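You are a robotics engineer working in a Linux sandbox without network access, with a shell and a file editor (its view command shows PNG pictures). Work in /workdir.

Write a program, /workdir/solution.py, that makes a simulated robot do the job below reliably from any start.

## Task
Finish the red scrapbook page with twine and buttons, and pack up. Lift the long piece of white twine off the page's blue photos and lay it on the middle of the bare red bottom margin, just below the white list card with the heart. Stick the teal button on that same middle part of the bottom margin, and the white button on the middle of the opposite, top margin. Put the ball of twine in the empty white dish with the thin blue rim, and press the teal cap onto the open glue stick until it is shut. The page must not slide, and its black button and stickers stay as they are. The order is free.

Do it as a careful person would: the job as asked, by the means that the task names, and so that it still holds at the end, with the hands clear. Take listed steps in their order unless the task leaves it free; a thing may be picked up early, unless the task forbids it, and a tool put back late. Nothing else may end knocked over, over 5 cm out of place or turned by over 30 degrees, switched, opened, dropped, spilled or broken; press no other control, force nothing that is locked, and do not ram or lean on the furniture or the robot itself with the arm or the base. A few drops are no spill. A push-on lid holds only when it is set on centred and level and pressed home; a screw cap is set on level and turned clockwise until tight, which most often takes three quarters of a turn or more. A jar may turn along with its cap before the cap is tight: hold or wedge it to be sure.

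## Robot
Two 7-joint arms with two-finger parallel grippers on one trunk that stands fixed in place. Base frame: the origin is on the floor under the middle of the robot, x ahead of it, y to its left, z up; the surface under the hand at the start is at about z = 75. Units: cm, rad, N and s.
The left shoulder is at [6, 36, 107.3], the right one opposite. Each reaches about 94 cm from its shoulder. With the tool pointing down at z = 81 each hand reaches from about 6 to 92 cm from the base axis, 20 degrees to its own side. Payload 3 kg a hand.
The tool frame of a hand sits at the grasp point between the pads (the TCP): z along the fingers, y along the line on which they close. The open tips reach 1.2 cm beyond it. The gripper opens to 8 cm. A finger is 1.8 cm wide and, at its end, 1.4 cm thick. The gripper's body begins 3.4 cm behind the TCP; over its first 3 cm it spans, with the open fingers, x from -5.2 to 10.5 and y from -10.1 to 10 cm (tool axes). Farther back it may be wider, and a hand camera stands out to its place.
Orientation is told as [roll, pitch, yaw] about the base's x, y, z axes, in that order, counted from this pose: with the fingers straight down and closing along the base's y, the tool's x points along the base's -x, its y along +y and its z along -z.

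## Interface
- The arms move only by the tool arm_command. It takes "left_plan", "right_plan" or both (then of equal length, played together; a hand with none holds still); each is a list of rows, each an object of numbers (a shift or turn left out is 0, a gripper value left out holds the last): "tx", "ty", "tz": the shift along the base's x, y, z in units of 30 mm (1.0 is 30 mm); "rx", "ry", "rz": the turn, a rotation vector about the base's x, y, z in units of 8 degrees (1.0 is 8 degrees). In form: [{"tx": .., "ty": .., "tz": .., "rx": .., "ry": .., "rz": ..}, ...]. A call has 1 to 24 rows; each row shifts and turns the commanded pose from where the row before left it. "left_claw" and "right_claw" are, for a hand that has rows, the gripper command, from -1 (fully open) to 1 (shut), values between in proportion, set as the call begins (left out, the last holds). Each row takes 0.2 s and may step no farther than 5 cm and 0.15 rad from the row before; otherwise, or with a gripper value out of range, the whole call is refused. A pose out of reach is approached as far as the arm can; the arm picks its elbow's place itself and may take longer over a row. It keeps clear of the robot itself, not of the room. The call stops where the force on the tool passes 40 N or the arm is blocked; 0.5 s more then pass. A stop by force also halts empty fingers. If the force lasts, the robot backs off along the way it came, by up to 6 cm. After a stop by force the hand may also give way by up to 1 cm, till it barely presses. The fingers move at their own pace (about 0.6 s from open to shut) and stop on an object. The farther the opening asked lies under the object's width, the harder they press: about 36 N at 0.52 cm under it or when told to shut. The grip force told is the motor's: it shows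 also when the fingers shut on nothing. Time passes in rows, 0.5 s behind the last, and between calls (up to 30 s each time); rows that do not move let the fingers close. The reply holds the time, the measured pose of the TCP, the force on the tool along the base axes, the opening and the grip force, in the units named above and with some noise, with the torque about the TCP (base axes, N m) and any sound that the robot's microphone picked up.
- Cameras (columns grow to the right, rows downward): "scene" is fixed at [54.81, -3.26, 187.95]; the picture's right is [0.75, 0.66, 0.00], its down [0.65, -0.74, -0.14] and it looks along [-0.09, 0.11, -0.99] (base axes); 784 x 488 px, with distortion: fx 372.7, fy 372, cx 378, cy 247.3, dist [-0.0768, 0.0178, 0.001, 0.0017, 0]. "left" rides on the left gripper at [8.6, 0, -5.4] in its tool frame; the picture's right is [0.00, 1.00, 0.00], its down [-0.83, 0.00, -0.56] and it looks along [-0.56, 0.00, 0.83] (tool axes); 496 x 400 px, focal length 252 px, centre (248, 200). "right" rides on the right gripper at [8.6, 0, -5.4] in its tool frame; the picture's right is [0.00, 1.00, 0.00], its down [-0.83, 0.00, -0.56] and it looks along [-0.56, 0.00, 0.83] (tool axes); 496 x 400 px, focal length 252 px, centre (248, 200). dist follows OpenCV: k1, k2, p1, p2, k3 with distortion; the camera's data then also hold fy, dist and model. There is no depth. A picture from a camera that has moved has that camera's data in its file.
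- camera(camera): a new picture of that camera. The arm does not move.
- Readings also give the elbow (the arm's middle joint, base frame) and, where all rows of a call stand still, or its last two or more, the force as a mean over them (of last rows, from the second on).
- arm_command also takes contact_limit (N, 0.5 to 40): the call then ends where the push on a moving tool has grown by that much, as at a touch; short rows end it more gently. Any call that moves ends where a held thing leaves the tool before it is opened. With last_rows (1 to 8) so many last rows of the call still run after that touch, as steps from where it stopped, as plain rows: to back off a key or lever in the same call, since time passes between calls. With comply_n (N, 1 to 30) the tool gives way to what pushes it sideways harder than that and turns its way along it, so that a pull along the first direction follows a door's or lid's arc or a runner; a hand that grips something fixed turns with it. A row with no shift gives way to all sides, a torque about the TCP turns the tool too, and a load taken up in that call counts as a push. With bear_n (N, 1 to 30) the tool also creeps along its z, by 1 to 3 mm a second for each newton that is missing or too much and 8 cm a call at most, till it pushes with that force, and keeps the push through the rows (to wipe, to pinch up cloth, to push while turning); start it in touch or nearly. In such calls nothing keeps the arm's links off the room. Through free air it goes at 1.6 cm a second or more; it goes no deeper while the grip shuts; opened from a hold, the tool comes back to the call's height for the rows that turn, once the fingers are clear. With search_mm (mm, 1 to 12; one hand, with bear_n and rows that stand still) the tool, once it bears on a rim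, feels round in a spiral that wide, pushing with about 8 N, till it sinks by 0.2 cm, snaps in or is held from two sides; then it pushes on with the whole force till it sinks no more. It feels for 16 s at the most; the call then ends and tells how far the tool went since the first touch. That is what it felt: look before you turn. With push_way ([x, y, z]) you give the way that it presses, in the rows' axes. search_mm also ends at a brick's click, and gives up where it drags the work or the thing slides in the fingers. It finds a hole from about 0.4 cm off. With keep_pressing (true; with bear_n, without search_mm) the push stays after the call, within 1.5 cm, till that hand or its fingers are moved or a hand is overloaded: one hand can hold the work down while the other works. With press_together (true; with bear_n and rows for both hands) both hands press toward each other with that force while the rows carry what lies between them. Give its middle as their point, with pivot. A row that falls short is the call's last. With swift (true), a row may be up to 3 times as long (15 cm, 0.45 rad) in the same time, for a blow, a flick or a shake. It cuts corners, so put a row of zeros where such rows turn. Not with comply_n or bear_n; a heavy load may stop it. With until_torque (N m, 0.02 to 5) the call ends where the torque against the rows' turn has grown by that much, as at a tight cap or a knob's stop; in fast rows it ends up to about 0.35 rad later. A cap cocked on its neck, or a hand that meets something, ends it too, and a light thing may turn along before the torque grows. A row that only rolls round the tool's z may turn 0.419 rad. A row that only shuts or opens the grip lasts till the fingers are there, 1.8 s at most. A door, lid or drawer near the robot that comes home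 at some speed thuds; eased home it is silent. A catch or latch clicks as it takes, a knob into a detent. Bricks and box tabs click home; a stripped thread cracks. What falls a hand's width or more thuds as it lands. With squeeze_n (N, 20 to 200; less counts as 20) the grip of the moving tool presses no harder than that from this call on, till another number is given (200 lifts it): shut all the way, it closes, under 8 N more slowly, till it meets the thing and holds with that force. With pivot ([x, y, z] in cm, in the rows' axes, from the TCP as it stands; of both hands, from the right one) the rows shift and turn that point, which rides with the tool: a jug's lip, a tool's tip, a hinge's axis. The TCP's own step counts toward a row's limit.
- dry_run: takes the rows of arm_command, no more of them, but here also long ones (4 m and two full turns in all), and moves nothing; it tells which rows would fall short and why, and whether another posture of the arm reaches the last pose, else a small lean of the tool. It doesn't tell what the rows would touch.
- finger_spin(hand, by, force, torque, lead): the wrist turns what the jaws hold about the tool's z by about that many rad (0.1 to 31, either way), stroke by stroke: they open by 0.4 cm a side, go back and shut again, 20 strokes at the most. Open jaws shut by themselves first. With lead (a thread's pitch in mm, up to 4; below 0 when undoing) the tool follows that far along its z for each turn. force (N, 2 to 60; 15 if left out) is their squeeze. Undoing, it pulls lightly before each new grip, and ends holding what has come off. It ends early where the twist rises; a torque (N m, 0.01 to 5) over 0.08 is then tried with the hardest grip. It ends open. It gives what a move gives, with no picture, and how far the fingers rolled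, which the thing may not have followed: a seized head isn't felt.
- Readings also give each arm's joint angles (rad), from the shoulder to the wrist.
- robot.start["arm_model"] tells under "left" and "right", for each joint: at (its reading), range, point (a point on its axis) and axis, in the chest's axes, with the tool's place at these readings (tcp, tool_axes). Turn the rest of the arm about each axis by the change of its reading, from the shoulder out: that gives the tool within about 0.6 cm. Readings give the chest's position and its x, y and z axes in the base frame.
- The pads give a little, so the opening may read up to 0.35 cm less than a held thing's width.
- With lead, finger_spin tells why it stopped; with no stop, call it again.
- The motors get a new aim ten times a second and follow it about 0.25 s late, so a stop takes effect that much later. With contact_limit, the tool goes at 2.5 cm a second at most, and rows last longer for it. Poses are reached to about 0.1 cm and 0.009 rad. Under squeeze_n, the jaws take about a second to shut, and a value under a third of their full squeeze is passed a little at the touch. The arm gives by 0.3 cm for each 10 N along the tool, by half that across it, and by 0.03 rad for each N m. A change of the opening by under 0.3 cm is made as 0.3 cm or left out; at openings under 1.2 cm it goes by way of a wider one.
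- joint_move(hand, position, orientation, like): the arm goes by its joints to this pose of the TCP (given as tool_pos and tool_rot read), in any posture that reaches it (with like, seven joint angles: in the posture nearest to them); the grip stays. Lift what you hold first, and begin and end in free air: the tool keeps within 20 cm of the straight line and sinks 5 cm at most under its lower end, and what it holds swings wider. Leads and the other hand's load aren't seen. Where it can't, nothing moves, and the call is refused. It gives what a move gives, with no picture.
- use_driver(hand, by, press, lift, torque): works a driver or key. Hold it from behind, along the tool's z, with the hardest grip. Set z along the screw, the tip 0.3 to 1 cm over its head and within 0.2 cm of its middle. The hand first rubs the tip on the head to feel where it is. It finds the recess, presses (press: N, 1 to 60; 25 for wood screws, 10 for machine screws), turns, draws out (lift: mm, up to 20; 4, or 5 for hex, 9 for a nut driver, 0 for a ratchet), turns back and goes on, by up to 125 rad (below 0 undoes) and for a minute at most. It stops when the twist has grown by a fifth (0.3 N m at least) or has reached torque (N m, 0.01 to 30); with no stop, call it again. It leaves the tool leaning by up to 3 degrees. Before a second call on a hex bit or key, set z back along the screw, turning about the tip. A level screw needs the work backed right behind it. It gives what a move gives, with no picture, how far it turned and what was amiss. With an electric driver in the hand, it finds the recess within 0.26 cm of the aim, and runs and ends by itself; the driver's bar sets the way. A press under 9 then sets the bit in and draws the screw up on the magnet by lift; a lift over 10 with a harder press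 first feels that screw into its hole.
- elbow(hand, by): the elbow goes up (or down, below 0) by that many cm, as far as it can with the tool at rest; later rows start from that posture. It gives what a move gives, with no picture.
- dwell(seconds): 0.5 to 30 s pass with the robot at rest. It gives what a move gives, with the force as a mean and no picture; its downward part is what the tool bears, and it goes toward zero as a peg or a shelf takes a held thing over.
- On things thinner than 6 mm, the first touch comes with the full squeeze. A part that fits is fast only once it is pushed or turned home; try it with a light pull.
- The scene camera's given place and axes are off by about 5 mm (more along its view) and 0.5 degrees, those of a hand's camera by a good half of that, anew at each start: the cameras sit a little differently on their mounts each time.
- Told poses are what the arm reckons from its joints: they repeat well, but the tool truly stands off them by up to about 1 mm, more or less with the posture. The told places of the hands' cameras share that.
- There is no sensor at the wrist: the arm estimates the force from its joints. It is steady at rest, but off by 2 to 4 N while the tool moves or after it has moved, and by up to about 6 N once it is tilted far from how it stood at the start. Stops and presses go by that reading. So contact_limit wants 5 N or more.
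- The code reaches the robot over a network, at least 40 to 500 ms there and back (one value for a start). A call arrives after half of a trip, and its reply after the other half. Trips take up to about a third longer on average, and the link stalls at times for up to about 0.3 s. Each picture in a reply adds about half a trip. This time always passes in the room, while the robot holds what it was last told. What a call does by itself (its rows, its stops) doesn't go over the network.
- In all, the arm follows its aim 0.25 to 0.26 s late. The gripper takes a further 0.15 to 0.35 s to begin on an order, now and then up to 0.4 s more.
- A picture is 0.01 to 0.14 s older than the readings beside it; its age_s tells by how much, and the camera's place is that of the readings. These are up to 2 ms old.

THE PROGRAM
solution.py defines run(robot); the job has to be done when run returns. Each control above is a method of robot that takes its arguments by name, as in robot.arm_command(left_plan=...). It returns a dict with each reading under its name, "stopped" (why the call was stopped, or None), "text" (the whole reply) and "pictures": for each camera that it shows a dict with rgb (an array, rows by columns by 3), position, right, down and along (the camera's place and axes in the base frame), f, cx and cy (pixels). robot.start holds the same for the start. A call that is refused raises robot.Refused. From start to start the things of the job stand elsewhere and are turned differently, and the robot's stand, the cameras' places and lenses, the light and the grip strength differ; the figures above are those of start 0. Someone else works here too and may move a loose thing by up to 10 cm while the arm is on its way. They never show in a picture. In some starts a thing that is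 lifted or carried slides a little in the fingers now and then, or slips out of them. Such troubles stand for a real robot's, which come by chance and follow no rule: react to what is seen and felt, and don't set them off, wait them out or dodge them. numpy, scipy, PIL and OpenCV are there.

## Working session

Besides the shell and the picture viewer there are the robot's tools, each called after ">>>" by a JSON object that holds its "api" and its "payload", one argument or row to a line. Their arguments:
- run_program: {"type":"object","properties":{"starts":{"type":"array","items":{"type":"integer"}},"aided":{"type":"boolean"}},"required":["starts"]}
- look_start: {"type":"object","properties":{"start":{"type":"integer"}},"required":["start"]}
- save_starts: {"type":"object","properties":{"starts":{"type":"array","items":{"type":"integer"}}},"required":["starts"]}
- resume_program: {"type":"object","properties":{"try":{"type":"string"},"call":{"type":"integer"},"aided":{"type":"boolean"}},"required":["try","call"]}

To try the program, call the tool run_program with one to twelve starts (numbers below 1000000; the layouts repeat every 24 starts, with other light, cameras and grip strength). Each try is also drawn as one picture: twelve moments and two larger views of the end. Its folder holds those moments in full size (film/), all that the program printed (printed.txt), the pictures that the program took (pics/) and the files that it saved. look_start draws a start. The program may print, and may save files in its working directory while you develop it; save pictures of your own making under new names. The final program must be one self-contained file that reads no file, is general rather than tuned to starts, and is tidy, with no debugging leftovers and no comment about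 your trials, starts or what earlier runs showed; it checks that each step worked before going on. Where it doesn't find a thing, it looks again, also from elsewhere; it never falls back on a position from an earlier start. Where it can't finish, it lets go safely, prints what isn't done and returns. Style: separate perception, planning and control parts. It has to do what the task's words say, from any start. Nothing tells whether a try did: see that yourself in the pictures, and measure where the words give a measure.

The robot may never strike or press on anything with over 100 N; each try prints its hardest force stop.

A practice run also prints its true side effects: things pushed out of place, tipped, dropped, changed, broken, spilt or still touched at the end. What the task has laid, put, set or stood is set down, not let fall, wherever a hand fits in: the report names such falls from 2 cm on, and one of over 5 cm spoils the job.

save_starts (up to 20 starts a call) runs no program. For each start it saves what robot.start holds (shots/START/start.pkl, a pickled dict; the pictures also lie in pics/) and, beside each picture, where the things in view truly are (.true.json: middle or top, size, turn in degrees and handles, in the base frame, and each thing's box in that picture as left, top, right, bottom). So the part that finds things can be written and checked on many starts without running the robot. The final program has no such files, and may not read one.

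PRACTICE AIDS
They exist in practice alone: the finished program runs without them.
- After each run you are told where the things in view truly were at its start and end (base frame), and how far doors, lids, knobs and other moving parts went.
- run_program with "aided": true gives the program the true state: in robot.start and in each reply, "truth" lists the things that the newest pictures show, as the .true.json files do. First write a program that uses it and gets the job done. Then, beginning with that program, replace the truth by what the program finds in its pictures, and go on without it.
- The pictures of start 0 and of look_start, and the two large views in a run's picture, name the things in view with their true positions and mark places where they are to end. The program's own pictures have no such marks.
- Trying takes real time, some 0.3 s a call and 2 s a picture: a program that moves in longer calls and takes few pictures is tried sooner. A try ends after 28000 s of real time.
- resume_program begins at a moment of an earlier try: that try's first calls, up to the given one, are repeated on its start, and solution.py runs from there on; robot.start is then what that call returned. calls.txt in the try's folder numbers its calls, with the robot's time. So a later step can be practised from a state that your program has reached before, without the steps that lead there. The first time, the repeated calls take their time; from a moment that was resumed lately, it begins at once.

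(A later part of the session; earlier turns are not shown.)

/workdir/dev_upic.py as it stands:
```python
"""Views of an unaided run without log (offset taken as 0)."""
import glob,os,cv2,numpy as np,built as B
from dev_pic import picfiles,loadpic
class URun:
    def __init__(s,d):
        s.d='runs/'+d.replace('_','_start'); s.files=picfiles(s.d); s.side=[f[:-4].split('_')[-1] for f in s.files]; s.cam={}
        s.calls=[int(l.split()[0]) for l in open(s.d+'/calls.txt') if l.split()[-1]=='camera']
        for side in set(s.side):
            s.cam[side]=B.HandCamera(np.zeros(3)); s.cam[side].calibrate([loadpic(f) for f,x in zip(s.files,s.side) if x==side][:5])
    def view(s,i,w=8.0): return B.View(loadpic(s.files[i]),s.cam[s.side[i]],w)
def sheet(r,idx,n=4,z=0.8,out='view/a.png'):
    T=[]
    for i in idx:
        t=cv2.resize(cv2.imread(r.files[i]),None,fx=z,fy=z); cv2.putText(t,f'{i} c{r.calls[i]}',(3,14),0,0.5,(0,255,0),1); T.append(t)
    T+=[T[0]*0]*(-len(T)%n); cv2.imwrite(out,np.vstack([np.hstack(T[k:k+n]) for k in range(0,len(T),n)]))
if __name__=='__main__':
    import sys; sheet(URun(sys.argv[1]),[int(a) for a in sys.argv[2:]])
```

```bash
cd /workdir && cat src/3_plan.py
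```

```text
# ======================================================================================
# Planning
# ======================================================================================

class Pose(namedtuple("Pose", "xyz yaw tilt")):
    """A pose of a hand whose fingers close along a level line.

    The camera is on the side opposite to the heading `yaw`; `tilt` leans the tips toward it.
    """

    @property
    def rotation(self):
        return Rotation.from_euler("yz", [self.tilt, self.yaw])

    @property
    def axes(self):
        return tool_axes(self.rotation)

    def at_height(self, height):
        return self._replace(xyz=at(self.xyz, height))

    def over(self, xy):
        return self._replace(xyz=at(xy, self.xyz[2]))

    def shifted(self, by):
        return self.over(self.xyz[:2] + by)

    def raised(self, by):
        return self._replace(xyz=self.xyz + by * UP)

    def steps_to(self, goal, pace, turn):
        """The poses on the straight way to a goal, no more than a pace and a turn apart."""
        angle = np.hypot(goal.yaw - self.yaw, goal.tilt - self.tilt)
        count = int(np.ceil(max(distance(self.xyz, goal.xyz) / pace, angle / turn, 1)))
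        return [Pose(*(a + (b - a) * share for a, b in zip(self, goal)))
                for share in np.arange(1, count + 1) / count]


SAFE_HEIGHT = TABLE + 15.0      # with the TCP this high, the hand passes over all that is in its way
LEVEL_VIEW = 0.6                # the tilt at which the camera looks straight down


class Reach:
    """Where an arm gets to, reckoned from the place of its wrist and the roll of its hand."""

    NEAREST, FARTHEST = 22.0, 70.3          # from the shoulder to the wrist
    WRIST_BEHIND, WRIST_ASIDE = 20.7, 8.8   # from the TCP to the wrist
    UPPER_ARM, FOREARM, KINK = 32.7, 39.3, 0.21     # the forearm's axis dips by KINK under its line
    ACROSS = 24.0                           # how far the hand may go on the other arm's side

    def __init__(self, shoulder, roll_range):
        self.shoulder, self.side = shoulder, np.sign(shoulder[1])
        self.roll_middle, self.roll_half = -np.mean(roll_range), np.ptp(roll_range) / 2

    def azimuth(self, xy):
        return np.arctan2(xy[1] - self.shoulder[1], xy[0] - self.shoulder[0])

    def span(self, xy):
        return distance(xy[:2], self.shoulder[:2])

    def unwound(self, pose):
        """The same pose with its yaw counted so that the wrist can roll there."""
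        middle = self.azimuth(pose.xyz) + self.roll_middle
        return pose._replace(yaw=middle + wrapped(pose.yaw - middle))

    def slack(self, pose):
        """About how many cm a pose lies within the arm's reach; below 0 out of it."""
        fingers = pose.axes[:, 2]
        flange = pose.xyz - self.WRIST_BEHIND * fingers - self.shoulder
        aside = flange - (flange @ fingers) * fingers
        wrist = flange - self.WRIST_ASIDE * aside / np.linalg.norm(aside)
        stretch = np.linalg.norm(wrist)
        roll = abs(pose.yaw - self.azimuth(pose.xyz) - self.roll_middle)
        doubt = 0.3 if pose.tilt > 0.1 else 0.1     # this is the wrist's roll only for an upright hand
        return min(stretch - self.NEAREST, self.FARTHEST - stretch,
                   12 * (self._bend(wrist, fingers) - 0.1), 20 * (self.roll_half - doubt - roll),
                   self.side * pose.xyz[1] + self.ACROSS)

    def _bend(self, wrist, fingers):
        """How far the hand is bent down from the forearm. A straight wrist would flip over."""
        stretch, level = np.linalg.norm(wrist), np.linalg.norm(wrist[:2])
        cosine = (stretch ** 2 + self.FOREARM ** 2 - self.UPPER_ARM ** 2) / (2 * stretch * self.FOREARM)
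        pitch = np.arctan2(wrist[2], level) - np.arccos(min(cosine, 1.0)) - self.KINK
        return np.append(np.sin(pitch) * wrist[:2] / level, -np.cos(pitch)) @ fingers

    def slack_above(self, pose):
        """The least slack on the way straight up from a pose to the safe height."""
        return min(self.slack(pose.at_height(z)) for z in np.linspace(pose.xyz[2], SAFE_HEIGHT, 3))

    def swing(self, start, goal):
        """The poses on an arc round the shoulder from one pose to another."""
        ends = np.array([(self.span(p.xyz), self.azimuth(p.xyz), p.xyz[2], p.yaw, p.tilt)
                         for p in (start, goal)])
        count = int(np.ceil(np.abs((ends[1] - ends[0])[[1, 3]] / (0.3, 0.42)).max() + 1e-6))
        return [self.within(Pose(at(self.shoulder[:2] + span * heading(azimuth), z), yaw, tilt))
                for span, azimuth, z, yaw, tilt in np.linspace(*ends, count + 1)[1:-1]] + [goal]

    def within(self, pose):
        """The pose, moved toward or away from the shoulder as far as it takes to be in reach."""
        outward = heading(self.azimuth(pose.xyz))
        return max((pose.shifted(by * outward) for by in sorted(range(-16, 17), key=abs)),
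                   key=lambda option: min(self.slack(option), 0.7))

    def viewpoint(self, xy, height, along=None):
        """A pose that has the camera that high, looking straight down on a place or near it.

        If it can, the hand lies along the given heading, either way.
        """
        inward = -heading(self.azimuth(xy))
        for back in np.arange(0, 40, 2.0):
            rated = []
            for turn in wrapped(np.arange(16) * np.pi / 8):
                yaw = self.azimuth(xy) + turn
                pose = Pose(at(xy + back * inward + 0.08 * height * heading(yaw), TABLE + height),
                            yaw, LEVEL_VIEW)
                pose = self.unwound(pose._replace(xyz=pose.xyz - pose.axes @ HandCamera.SEAT))
                awry = 0.0 if along is None else abs(np.sin(yaw - along))
                rated.append((min(self.slack_above(pose), 3.0) - 0.3 * abs(turn) - awry, pose))
            merit, pose = max(rated, key=lambda pair: pair[0])
            if merit > 0.5:
                break
        return pose

    def rest_pose(self):
        return Pose(self.shoulder + (32.0, 14.0 * self.side, 1.0), 0.0, 0.0)


Obstacle = namedtuple("Obstacle", "xy radius top")      # an upright cylinder on the table


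def box_points(*sides):
    return np.array(list(itertools.product(
        *(np.linspace(low, high, int(np.ceil((high - low) / 1.2)) + 1) for low, high in sides))))


HAND_BODY = np.vstack([box_points(*box) for box in (
    ((-1.9, 1.9), (-10.1, 10.1), (-5.0, -3.4)), ((-3.1, 3.1), (-10.1, 10.1), (-10.7, -5.5)),
    ((-5.2, -2.9), (-1.6, 1.6), (-8.3, -4.3)), ((-4.5, 4.5), (-4.5, 4.5), (-14.0, -10.7)),
    ((7.0, 10.7), (-1.9, 1.9), (-8.6, -4.7)), ((3.0, 8.0), (-1.0, 1.0), (-10.0, -7.0)))])
FINGER = np.vstack([box_points((-0.9, 0.9), (0.0, 1.4), (-0.5, TIP)),
                    box_points((-1.2, 1.2), (0.0, 2.7), (-3.4, -0.8))])


def hand_points(opening):
    """Points (tool axes) that fill the hand."""
    finger = FINGER + (0, opening / 2, 0)
    return np.vstack([HAND_BODY, finger, finger * (1, -1, 1)])


def clearance(pose, points, obstacles):
    """The least gap between obstacles and points that ride with the hand."""
    points = pose.xyz + points @ pose.axes.T
    return min((np.maximum(distance(points[:, :2], o.xy) - o.radius, points[:, 2] - o.top).min()
                for o in obstacles), default=np.inf)


def tip_depth(tilt):
    """How far the lowest edge of the fingertips lies under the TCP."""
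    return TIP * np.cos(tilt) + 0.9 * abs(np.sin(tilt))


def fingertips_on(point, yaw, tilt):
    """The pose that has the lowest part of the fingertips on a point."""
    pose = Pose(point + tip_depth(tilt) * UP, yaw, tilt)
    return pose.shifted(-(pose.axes @ (-0.75 * min(tilt / 0.4, 1), 0, TIP))[:2])


# How each thing is held: the opening to go round it, the squeeze, the opening that it reads
# when held, and how far it is lifted at the least.
Grasp = namedtuple("Grasp", "opening squeeze width lift")
GRASPS = {
    "ball": Grasp(OPEN, 20, 6.3, 4.0),
    "cap": Grasp(4.6, 25, 2.4, 9.4),
    "teal button": Grasp(4.0, 25, 2.2, 2.0),
    "white button": Grasp(4.6, 25, 2.9, 2.0),
}
HOVER = {"ball": 6.0, "cap": 5.0, "teal button": 5.0, "white button": 5.0}
CAP_HOLD = 3.0          # the TCP's height over the foot of the held cap
TIP_GAP = 0.08          # the fingertips' height over the foot of a held button


def holding_pose(name, foot, yaw, tilt):
    """The pose of a hand that holds a thing whose foot has its middle at that point."""
    if name == "cap":
        return Pose(foot + CAP_HOLD * UP, yaw, tilt)
    if name == "ball":
        pose = Pose(foot + SIZES["ball"].height / 2 * UP, yaw, tilt)
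        return pose._replace(xyz=pose.xyz - 0.85 * pose.axes[:, 2])
    return fingertips_on(foot + TIP_GAP * UP, yaw, tilt)


# A place for a thing's foot, what it costs to use it, and the hand's yaw that suits it, if any.
Spot = namedtuple("Spot", "foot cost yaw", defaults=(0.0, None))


def best_hold(reach, name, spots, tilt, obstacles):
    """The merit, pose and foot of the best hold of that tilt on a thing at one of the spots."""
    points, best = hand_points(GRASPS[name].opening), (-np.inf, None, None)
    for foot, cost, suits in spots:
        for turn in np.arange(24) * np.pi / 12:
            pose = reach.unwound(holding_pose(name, foot, reach.azimuth(foot) + turn, tilt))
            slack = reach.slack_above(pose)
            twist = 0.1 * abs(wrapped(turn)) + 0.3 * tilt * abs(np.sin(turn))
            merit = 0.35 * min(slack, 2.5) - cost - twist
            if suits is not None:
                merit -= 0.5 * abs(np.sin(pose.yaw - suits))
            if slack > 0 and merit + 2 > best[0]:
                room = clearance(pose, points, obstacles)
                if room > 0.2 and merit + min(room, 2) > best[0]:
                    best = merit + min(room, 2), pose, foot
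    return best


Transfer = namedtuple("Transfer", "side pick place goal")


def plan_transfers(reaches, name, foot, spots, pick_obstacles, place_obstacles):
    """Ways to take a thing upright from where it stands to one of the spots, the best first."""
    rated = []
    for (side, reach), tilt in itertools.product(reaches.items(), (0.0, 0.3, 0.45, 0.6, 0.7)):
        first, pick, _ = best_hold(reach, name, [Spot(foot)], tilt, pick_obstacles)
        if pick is not None:
            second, place, goal = best_hold(reach, name, spots, tilt, place_obstacles)
            if place is not None:
                hides_stick = name == "cap" and tilt > 0.5
                merit = first + second - 2.0 * tilt - 0.01 * reach.span(foot) - 3.0 * hides_stick
                rated.append((merit, Transfer(side, pick, place, goal)))
    return [transfer for _, transfer in sorted(rated, key=lambda pair: -pair[0])]


def carry_route(reach, name, start, goal, pick, obstacles):
    """The lowest clear way for a held thing, from over one pose to over another."""
    radius = SIZES[name].radius
    foot = pick.xyz - holding_pose(name, np.zeros(3), pick.yaw, pick.tilt).xyz
    rim = (at(foot[:2] + radius * compass(16), foot[2]) - pick.xyz) @ pick.axes
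    points = np.vstack([hand_points(2 * radius), rim])
    for height in np.arange(pick.xyz[2] + GRASPS[name].lift, SAFE_HEIGHT + 4):
        route = [start.at_height(height)] + reach.swing(start.at_height(height), goal.at_height(height))
        poses = [pose for a, b in zip(route, route[1:]) for pose in a.steps_to(b, 1.5, 0.15)]
        ends = min(clearance(pose, points, obstacles) for pose in (route[0], route[-1]))
        if min(clearance(pose, points, obstacles) for pose in poses) >= min(1.5, ends) - 1e-6:
            break
    return route


def top_margin_spots(page):
    """The middle of the top margin and, for an arm that does not reach it, places near it."""
    offsets = [(0, 0)] + [(-0.3 * step, side * step) for step in (0.7, 1.4, 2.0, 2.6, 3.2, 3.8)
                          for side in (-1, 1)]
    return [Spot(at(page.place(TOP_MARGIN.middle + offset), PAGE_TOP), cost=1.2 * abs(offset[1]))
            for offset in offsets]


def button_spot(page, bumps):
    """The most central place on the bottom margin where the teal button can lie flat.

    It keeps off the photos' raised mat and the bumps, such as the points of the twine.
    Gives the place and the gap that is left there round the button.
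    """
    radius = SIZES["teal button"].radius
    offsets = np.array(list(itertools.product(
        *(np.linspace(-half, half, 41) for half in BOTTOM_MARGIN.half - (radius - 0.2, radius)))))
    places = page.place(BOTTOM_MARGIN.middle + offsets)
    to_bumps = distance(places[:, None], np.reshape(bumps, (1, -1, 2))).min(axis=1, initial=np.inf)
    gaps = np.minimum(to_bumps, page.outside(PHOTO_MAT, places)) - radius - 0.1
    best = (4 * np.minimum(gaps, 0.35) - np.linalg.norm(offsets / BOTTOM_MARGIN.half, axis=1)).argmax()
    return places[best], gaps[best]


# The twine is springy and keeps its bends: a long straight leg and a hook. Taken where the hook
# begins and drawn along as it is let down, it comes to lie in that shape, its leg along the margin.
HOLD_AT = 15.6          # where it is taken, from its straight end
LAY_PATH = ((0.3, -9.2), (0.4, 3.2), (0.4, 4.0))    # of the hand: up and left of the margin's middle
LAY_ANGLE = -1.0        # the heading on the page of the part that is held
PINCH_OPENING = 1.0
PINCH_TIP = box_points((-0.8, 0.8), (0.4, 2.0), (TIP, TIP))


def hook_last(twine):
    """The twine's line from its straight leg to its hook; and 1 if that curls right, else -1."""
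    leg = min(int(9.0 / TRACE_STEP), len(twine) - 1)
    if distance(twine[0], twine[leg]) < distance(twine[-1], twine[-1 - leg]):
        twine = twine[::-1]
    angles = np.unwrap(np.arctan2(*np.diff(twine[::3], axis=0).T[::-1]))
    return twine, 1 if angles[-3:].mean() < angles[:3].mean() else -1


def pinches(page, twine, obstacles):
    """Where both fingertips get down to the paper that the twine lies on, clear of all else.

    A tip that stood on the page alone would drag it. Gives the point's index and the pose there.
    """
    for index in range(4, len(twine) - 4):
        xy, along = twine[index - 2:index + 3].mean(axis=0), twine[index + 4] - twine[index - 4]
        level = page.level(xy)
        pose = Pose(at(xy, level + TIP), np.arctan2(along[1], along[0]), 0.0)
        tips = pose.xyz + np.array([PINCH_TIP, PINCH_TIP * (1, -1, 1)]) @ pose.axes.T
        lengthwise, aside = np.abs((twine - xy) @ pose.axes[:2, :2]).T
        if (all((page.level(tips, grown).max(axis=1) == level).all() for grown in (-0.5, 0.25))
                and min(page.outside(patch, tips).min() for patch in KEEP_OFF) > 0.1
                and not ((lengthwise < 1.0) & (aside > 0.4) & (aside < 2.1)).any()
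                and clearance(pose, hand_points(PINCH_OPENING), obstacles) > 0.2):
            yield index, pose


def lay_route(page, held_at, curl):
    """The poses that lay the hanging twine along the bottom margin."""
    first, low, last = page.place(BOTTOM_MARGIN.middle + np.multiply(LAY_PATH, (1, curl)))
    hanging = max(held_at, TWINE_LENGTH - held_at) - 3.0
    stations = (first, hanging + 2.0), (first, hanging), (low, 3.5), (last, 0.7), (last, 0.25)
    yaw = page.angle + curl * LAY_ANGLE
    return [Pose(at(xy, TABLE + TIP + height), yaw, 0.0) for xy, height in stations]


def twine_side(reaches, page):
    """The arm that gets both to the photos and along the bottom margin."""
    def slack(side):
        places = [page.place(PHOTOS.middle)] + [pose.xyz for pose in lay_route(page, HOLD_AT, 1)]
        return min(reaches[side].slack(Pose(at(xy, TABLE + TIP), reaches[side].azimuth(xy), 0.0))
                   for xy in places)

    return max(("right", "left"), key=lambda side: min(slack(side), 2.0))


def either_way(reach, poses, obstacles):
    """These poses, or all of them half a turn round, whichever suits the arm; None if neither does."""
    def merit(way):
        room = min(clearance(pose, hand_points(PINCH_OPENING), obstacles) for pose in way)
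        return min(*map(reach.slack_above, way), 4 * (room - 0.2))

    best = max(([reach.unwound(pose._replace(yaw=pose.yaw + turn)) for pose in poses]
                for turn in (0, np.pi)), key=merit)
    return best if merit(best) > 0 else None


def plan_lay(reach, page, twine, obstacles):
    """The pose that pinches the twine and the poses that then lay it, or None."""
    twine, curl = hook_last(twine)
    options = [(index * TRACE_STEP, pose) for index, pose in pinches(page, twine, obstacles)]
    ways = (either_way(reach, [pose] + lay_route(page, held_at, curl), obstacles)
            for held_at, pose in sorted(options, key=lambda option: abs(option[0] - HOLD_AT)))
    return next(filter(None, ways), None)


def twine_give(twine, index, stiffness=400.0):
    """How each point of the lying twine follows fingers that shift (x, y) and turn one of them.

    The twine bends so as to drag little over the paper. The result is points by 2 by 3.
    """
    count = len(twine)
    swings = (twine[:, None] - twine[None])[..., ::-1] * (-1, 1)        # of a point, about a point
    away = np.arange(count) - index
    beyond = (away[:, None] * away[None] > away[None] ** 2) & (np.abs(away[None]) * TRACE_STEP > 0.7)
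    bending = (swings * beyond[..., None]).transpose(0, 2, 1).reshape(2 * count, count)
    rigid = np.dstack([np.tile(np.eye(2), (count, 1, 1)), swings[:, index]]).reshape(2 * count, 3)
    bends = np.linalg.solve(bending.T @ bending + stiffness * np.eye(count), -bending.T @ rigid)
    return (rigid + bending @ bends).reshape(count, 2, 3)


def untidiness(page, twines, spot):
    """How far lines stray from the bottom margin, and into the room for the button at a spot."""
    beyond = np.abs(page.local(twines) - BOTTOM_MARGIN.middle) - (BOTTOM_MARGIN.half - 0.4)
    stray = np.linalg.norm(np.maximum(beyond, 0) * (1.0, 0.6), axis=-1)
    crowding = np.maximum(SIZES["teal button"].radius + 0.45 - distance(twines, spot), 0)
    return stray.mean(axis=-1) + 0.2 * stray.max(axis=-1) + 0.3 * crowding.max(axis=-1)


def twine_is_on_margin(page, twine, share, depth):
    """Whether that share of the twine lies on the bottom margin, and its middle that far within."""
    return (page.outside(BOTTOM_MARGIN, twine.mean(axis=0)) < -depth
            and (page.outside(BOTTOM_MARGIN, twine) < 0.1).sum() * TRACE_STEP >= share * TWINE_LENGTH)


def twine_is_tidy(page, twine):
    return (twine_is_on_margin(page, twine, share=0.68, depth=1.0) and page.covers(twine).mean() > 0.85
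            and button_spot(page, twine)[1] > 0.15)


def plan_nudge(reach, page, twine, obstacles):
    """The two poses between which a short move tidies the twine most, or None if none helps."""
    steps = np.arange(-3.0, 3.1, 0.4)
    moves = np.array([(*(shift @ page.axes), turn) for shift in itertools.product(steps, steps)
                      for turn in (-0.5, -0.25, 0.0, 0.25, 0.5)])
    effort = 0.02 * np.linalg.norm(moves * (1, 1, 3), axis=1)
    spot = button_spot(page, twine)[0]
    best, least = None, untidiness(page, twine, spot) - 0.02
    for index, pose in list(pinches(page, twine, obstacles))[::2]:
        moved = twine + np.einsum("pij,mj->mpi", twine_give(twine, index), moves)
        costs = untidiness(page, moved, spot) + effort
        if costs.min() < least:
            *shift, turn = moves[costs.argmin()]
            way = either_way(reach, [pose, pose.shifted(shift)._replace(yaw=pose.yaw + turn)], obstacles)
            if way and abs(way[1].yaw - way[0].yaw) < np.pi:
                best, least = way, costs.min()
    return best
```

```bash
cd /workdir && python dev_upic.py 040_168 17 18 20 23 24 25 27 28 29 30 31 33 34 36 37 38
```

```text
(no output)
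```

View /workdir/view/a.png

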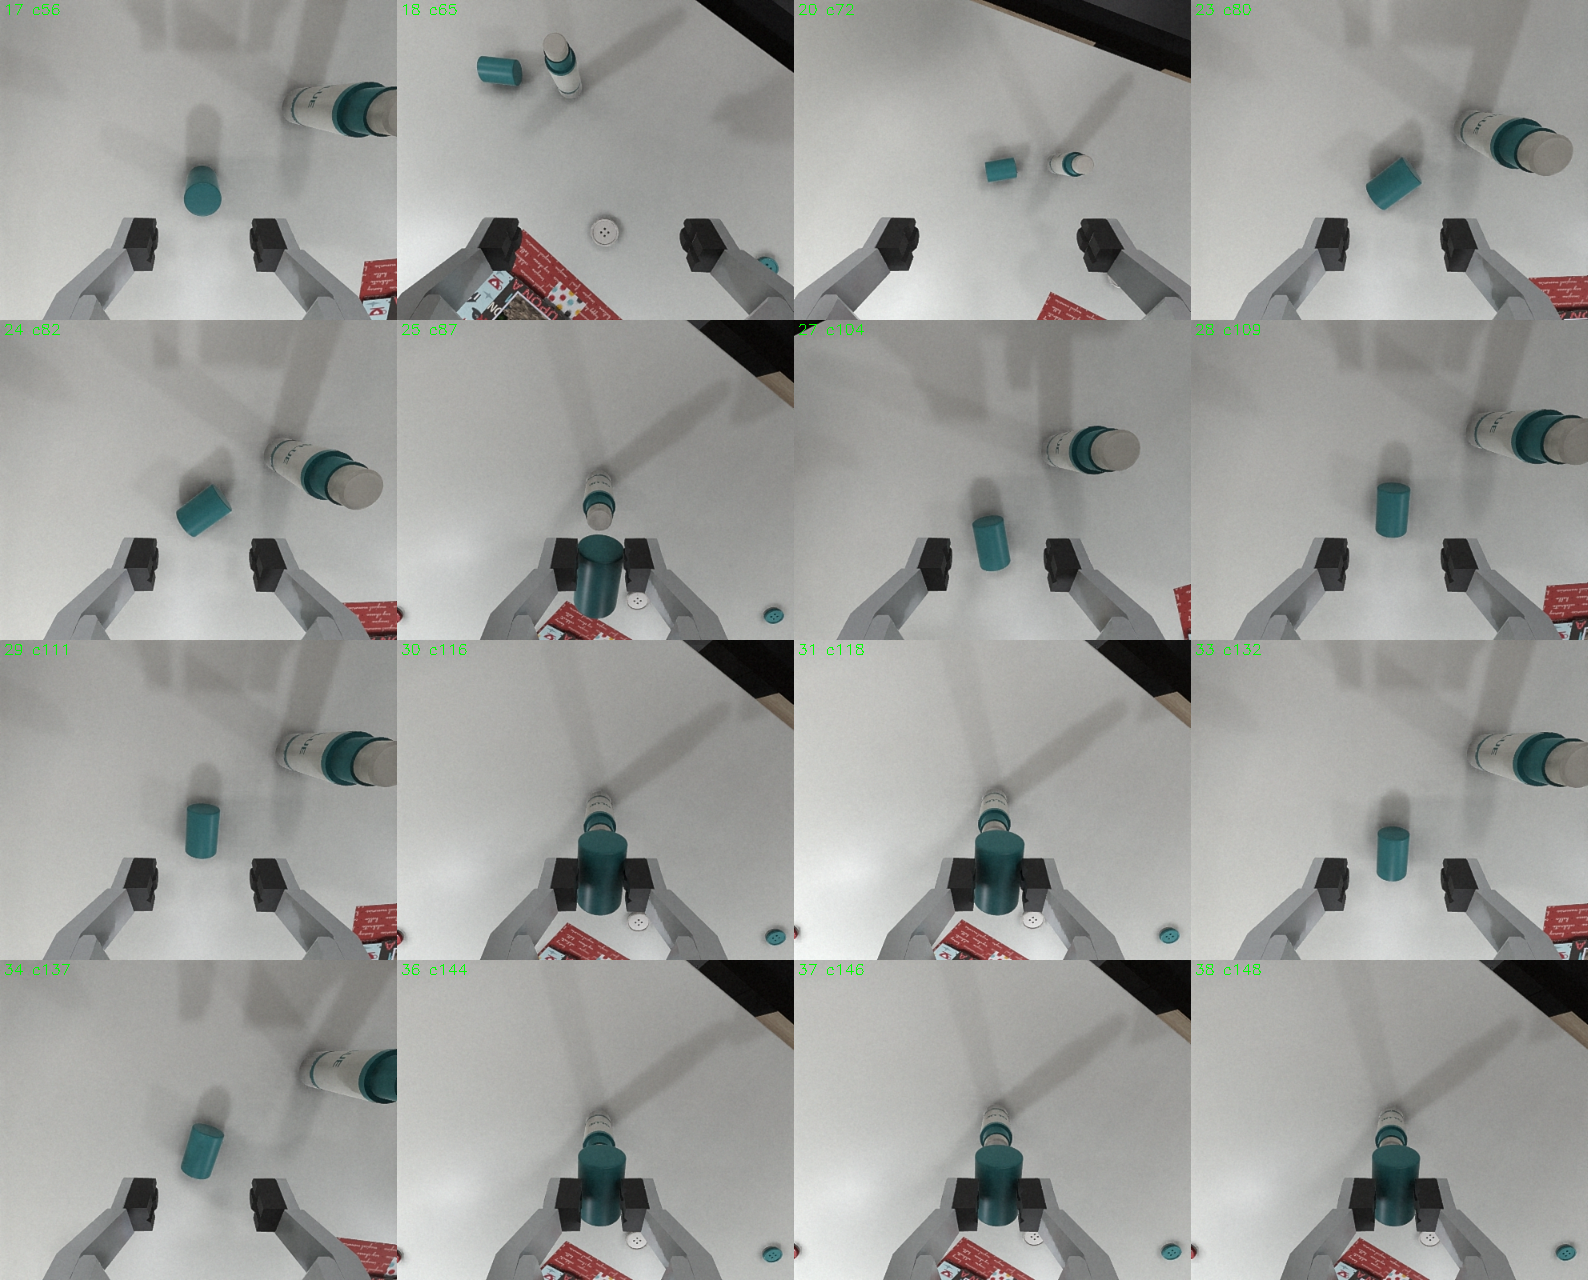

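```bash
cd /workdir && python dev_upic.py 040_165 27 28 29 30 36 37 38 40 && sed -n 100,120p runs/040_start165/calls.txt && sed -n 55,66p runs/040_start168/calls.txt
```

```text
100 241.2 s arm_command
101 241.5 s dry_run
102 243.1 s arm_command
103 243.4 s camera
104 244.9 s arm_command
105 245.2 s camera
106 248.6 s arm_command
107 252.9 s arm_command
108 254.3 s arm_command
109 255.7 s arm_command
110 257.5 s arm_command
111 259.5 s arm_command
112 260.7 s arm_command
113 265.3 s arm_command
114 270.1 s arm_command
115 275.2 s arm_command
116 275.5 s dry_run
117 276.9 s arm_command
118 277.2 s camera
119 280.1 s arm_command
120 281.7 s arm_command
55 115.8 s arm_command
56 115.9 s camera
57 119.6 s arm_command
58 121.2 s arm_command
59 124.0 s arm_command
60 124.9 s arm_command
61 127.1 s arm_command
62 130.3 s arm_command
63 134.3 s arm_command
64 136.0 s arm_command
65 136.1 s camera
66 139.7 s arm_command
```

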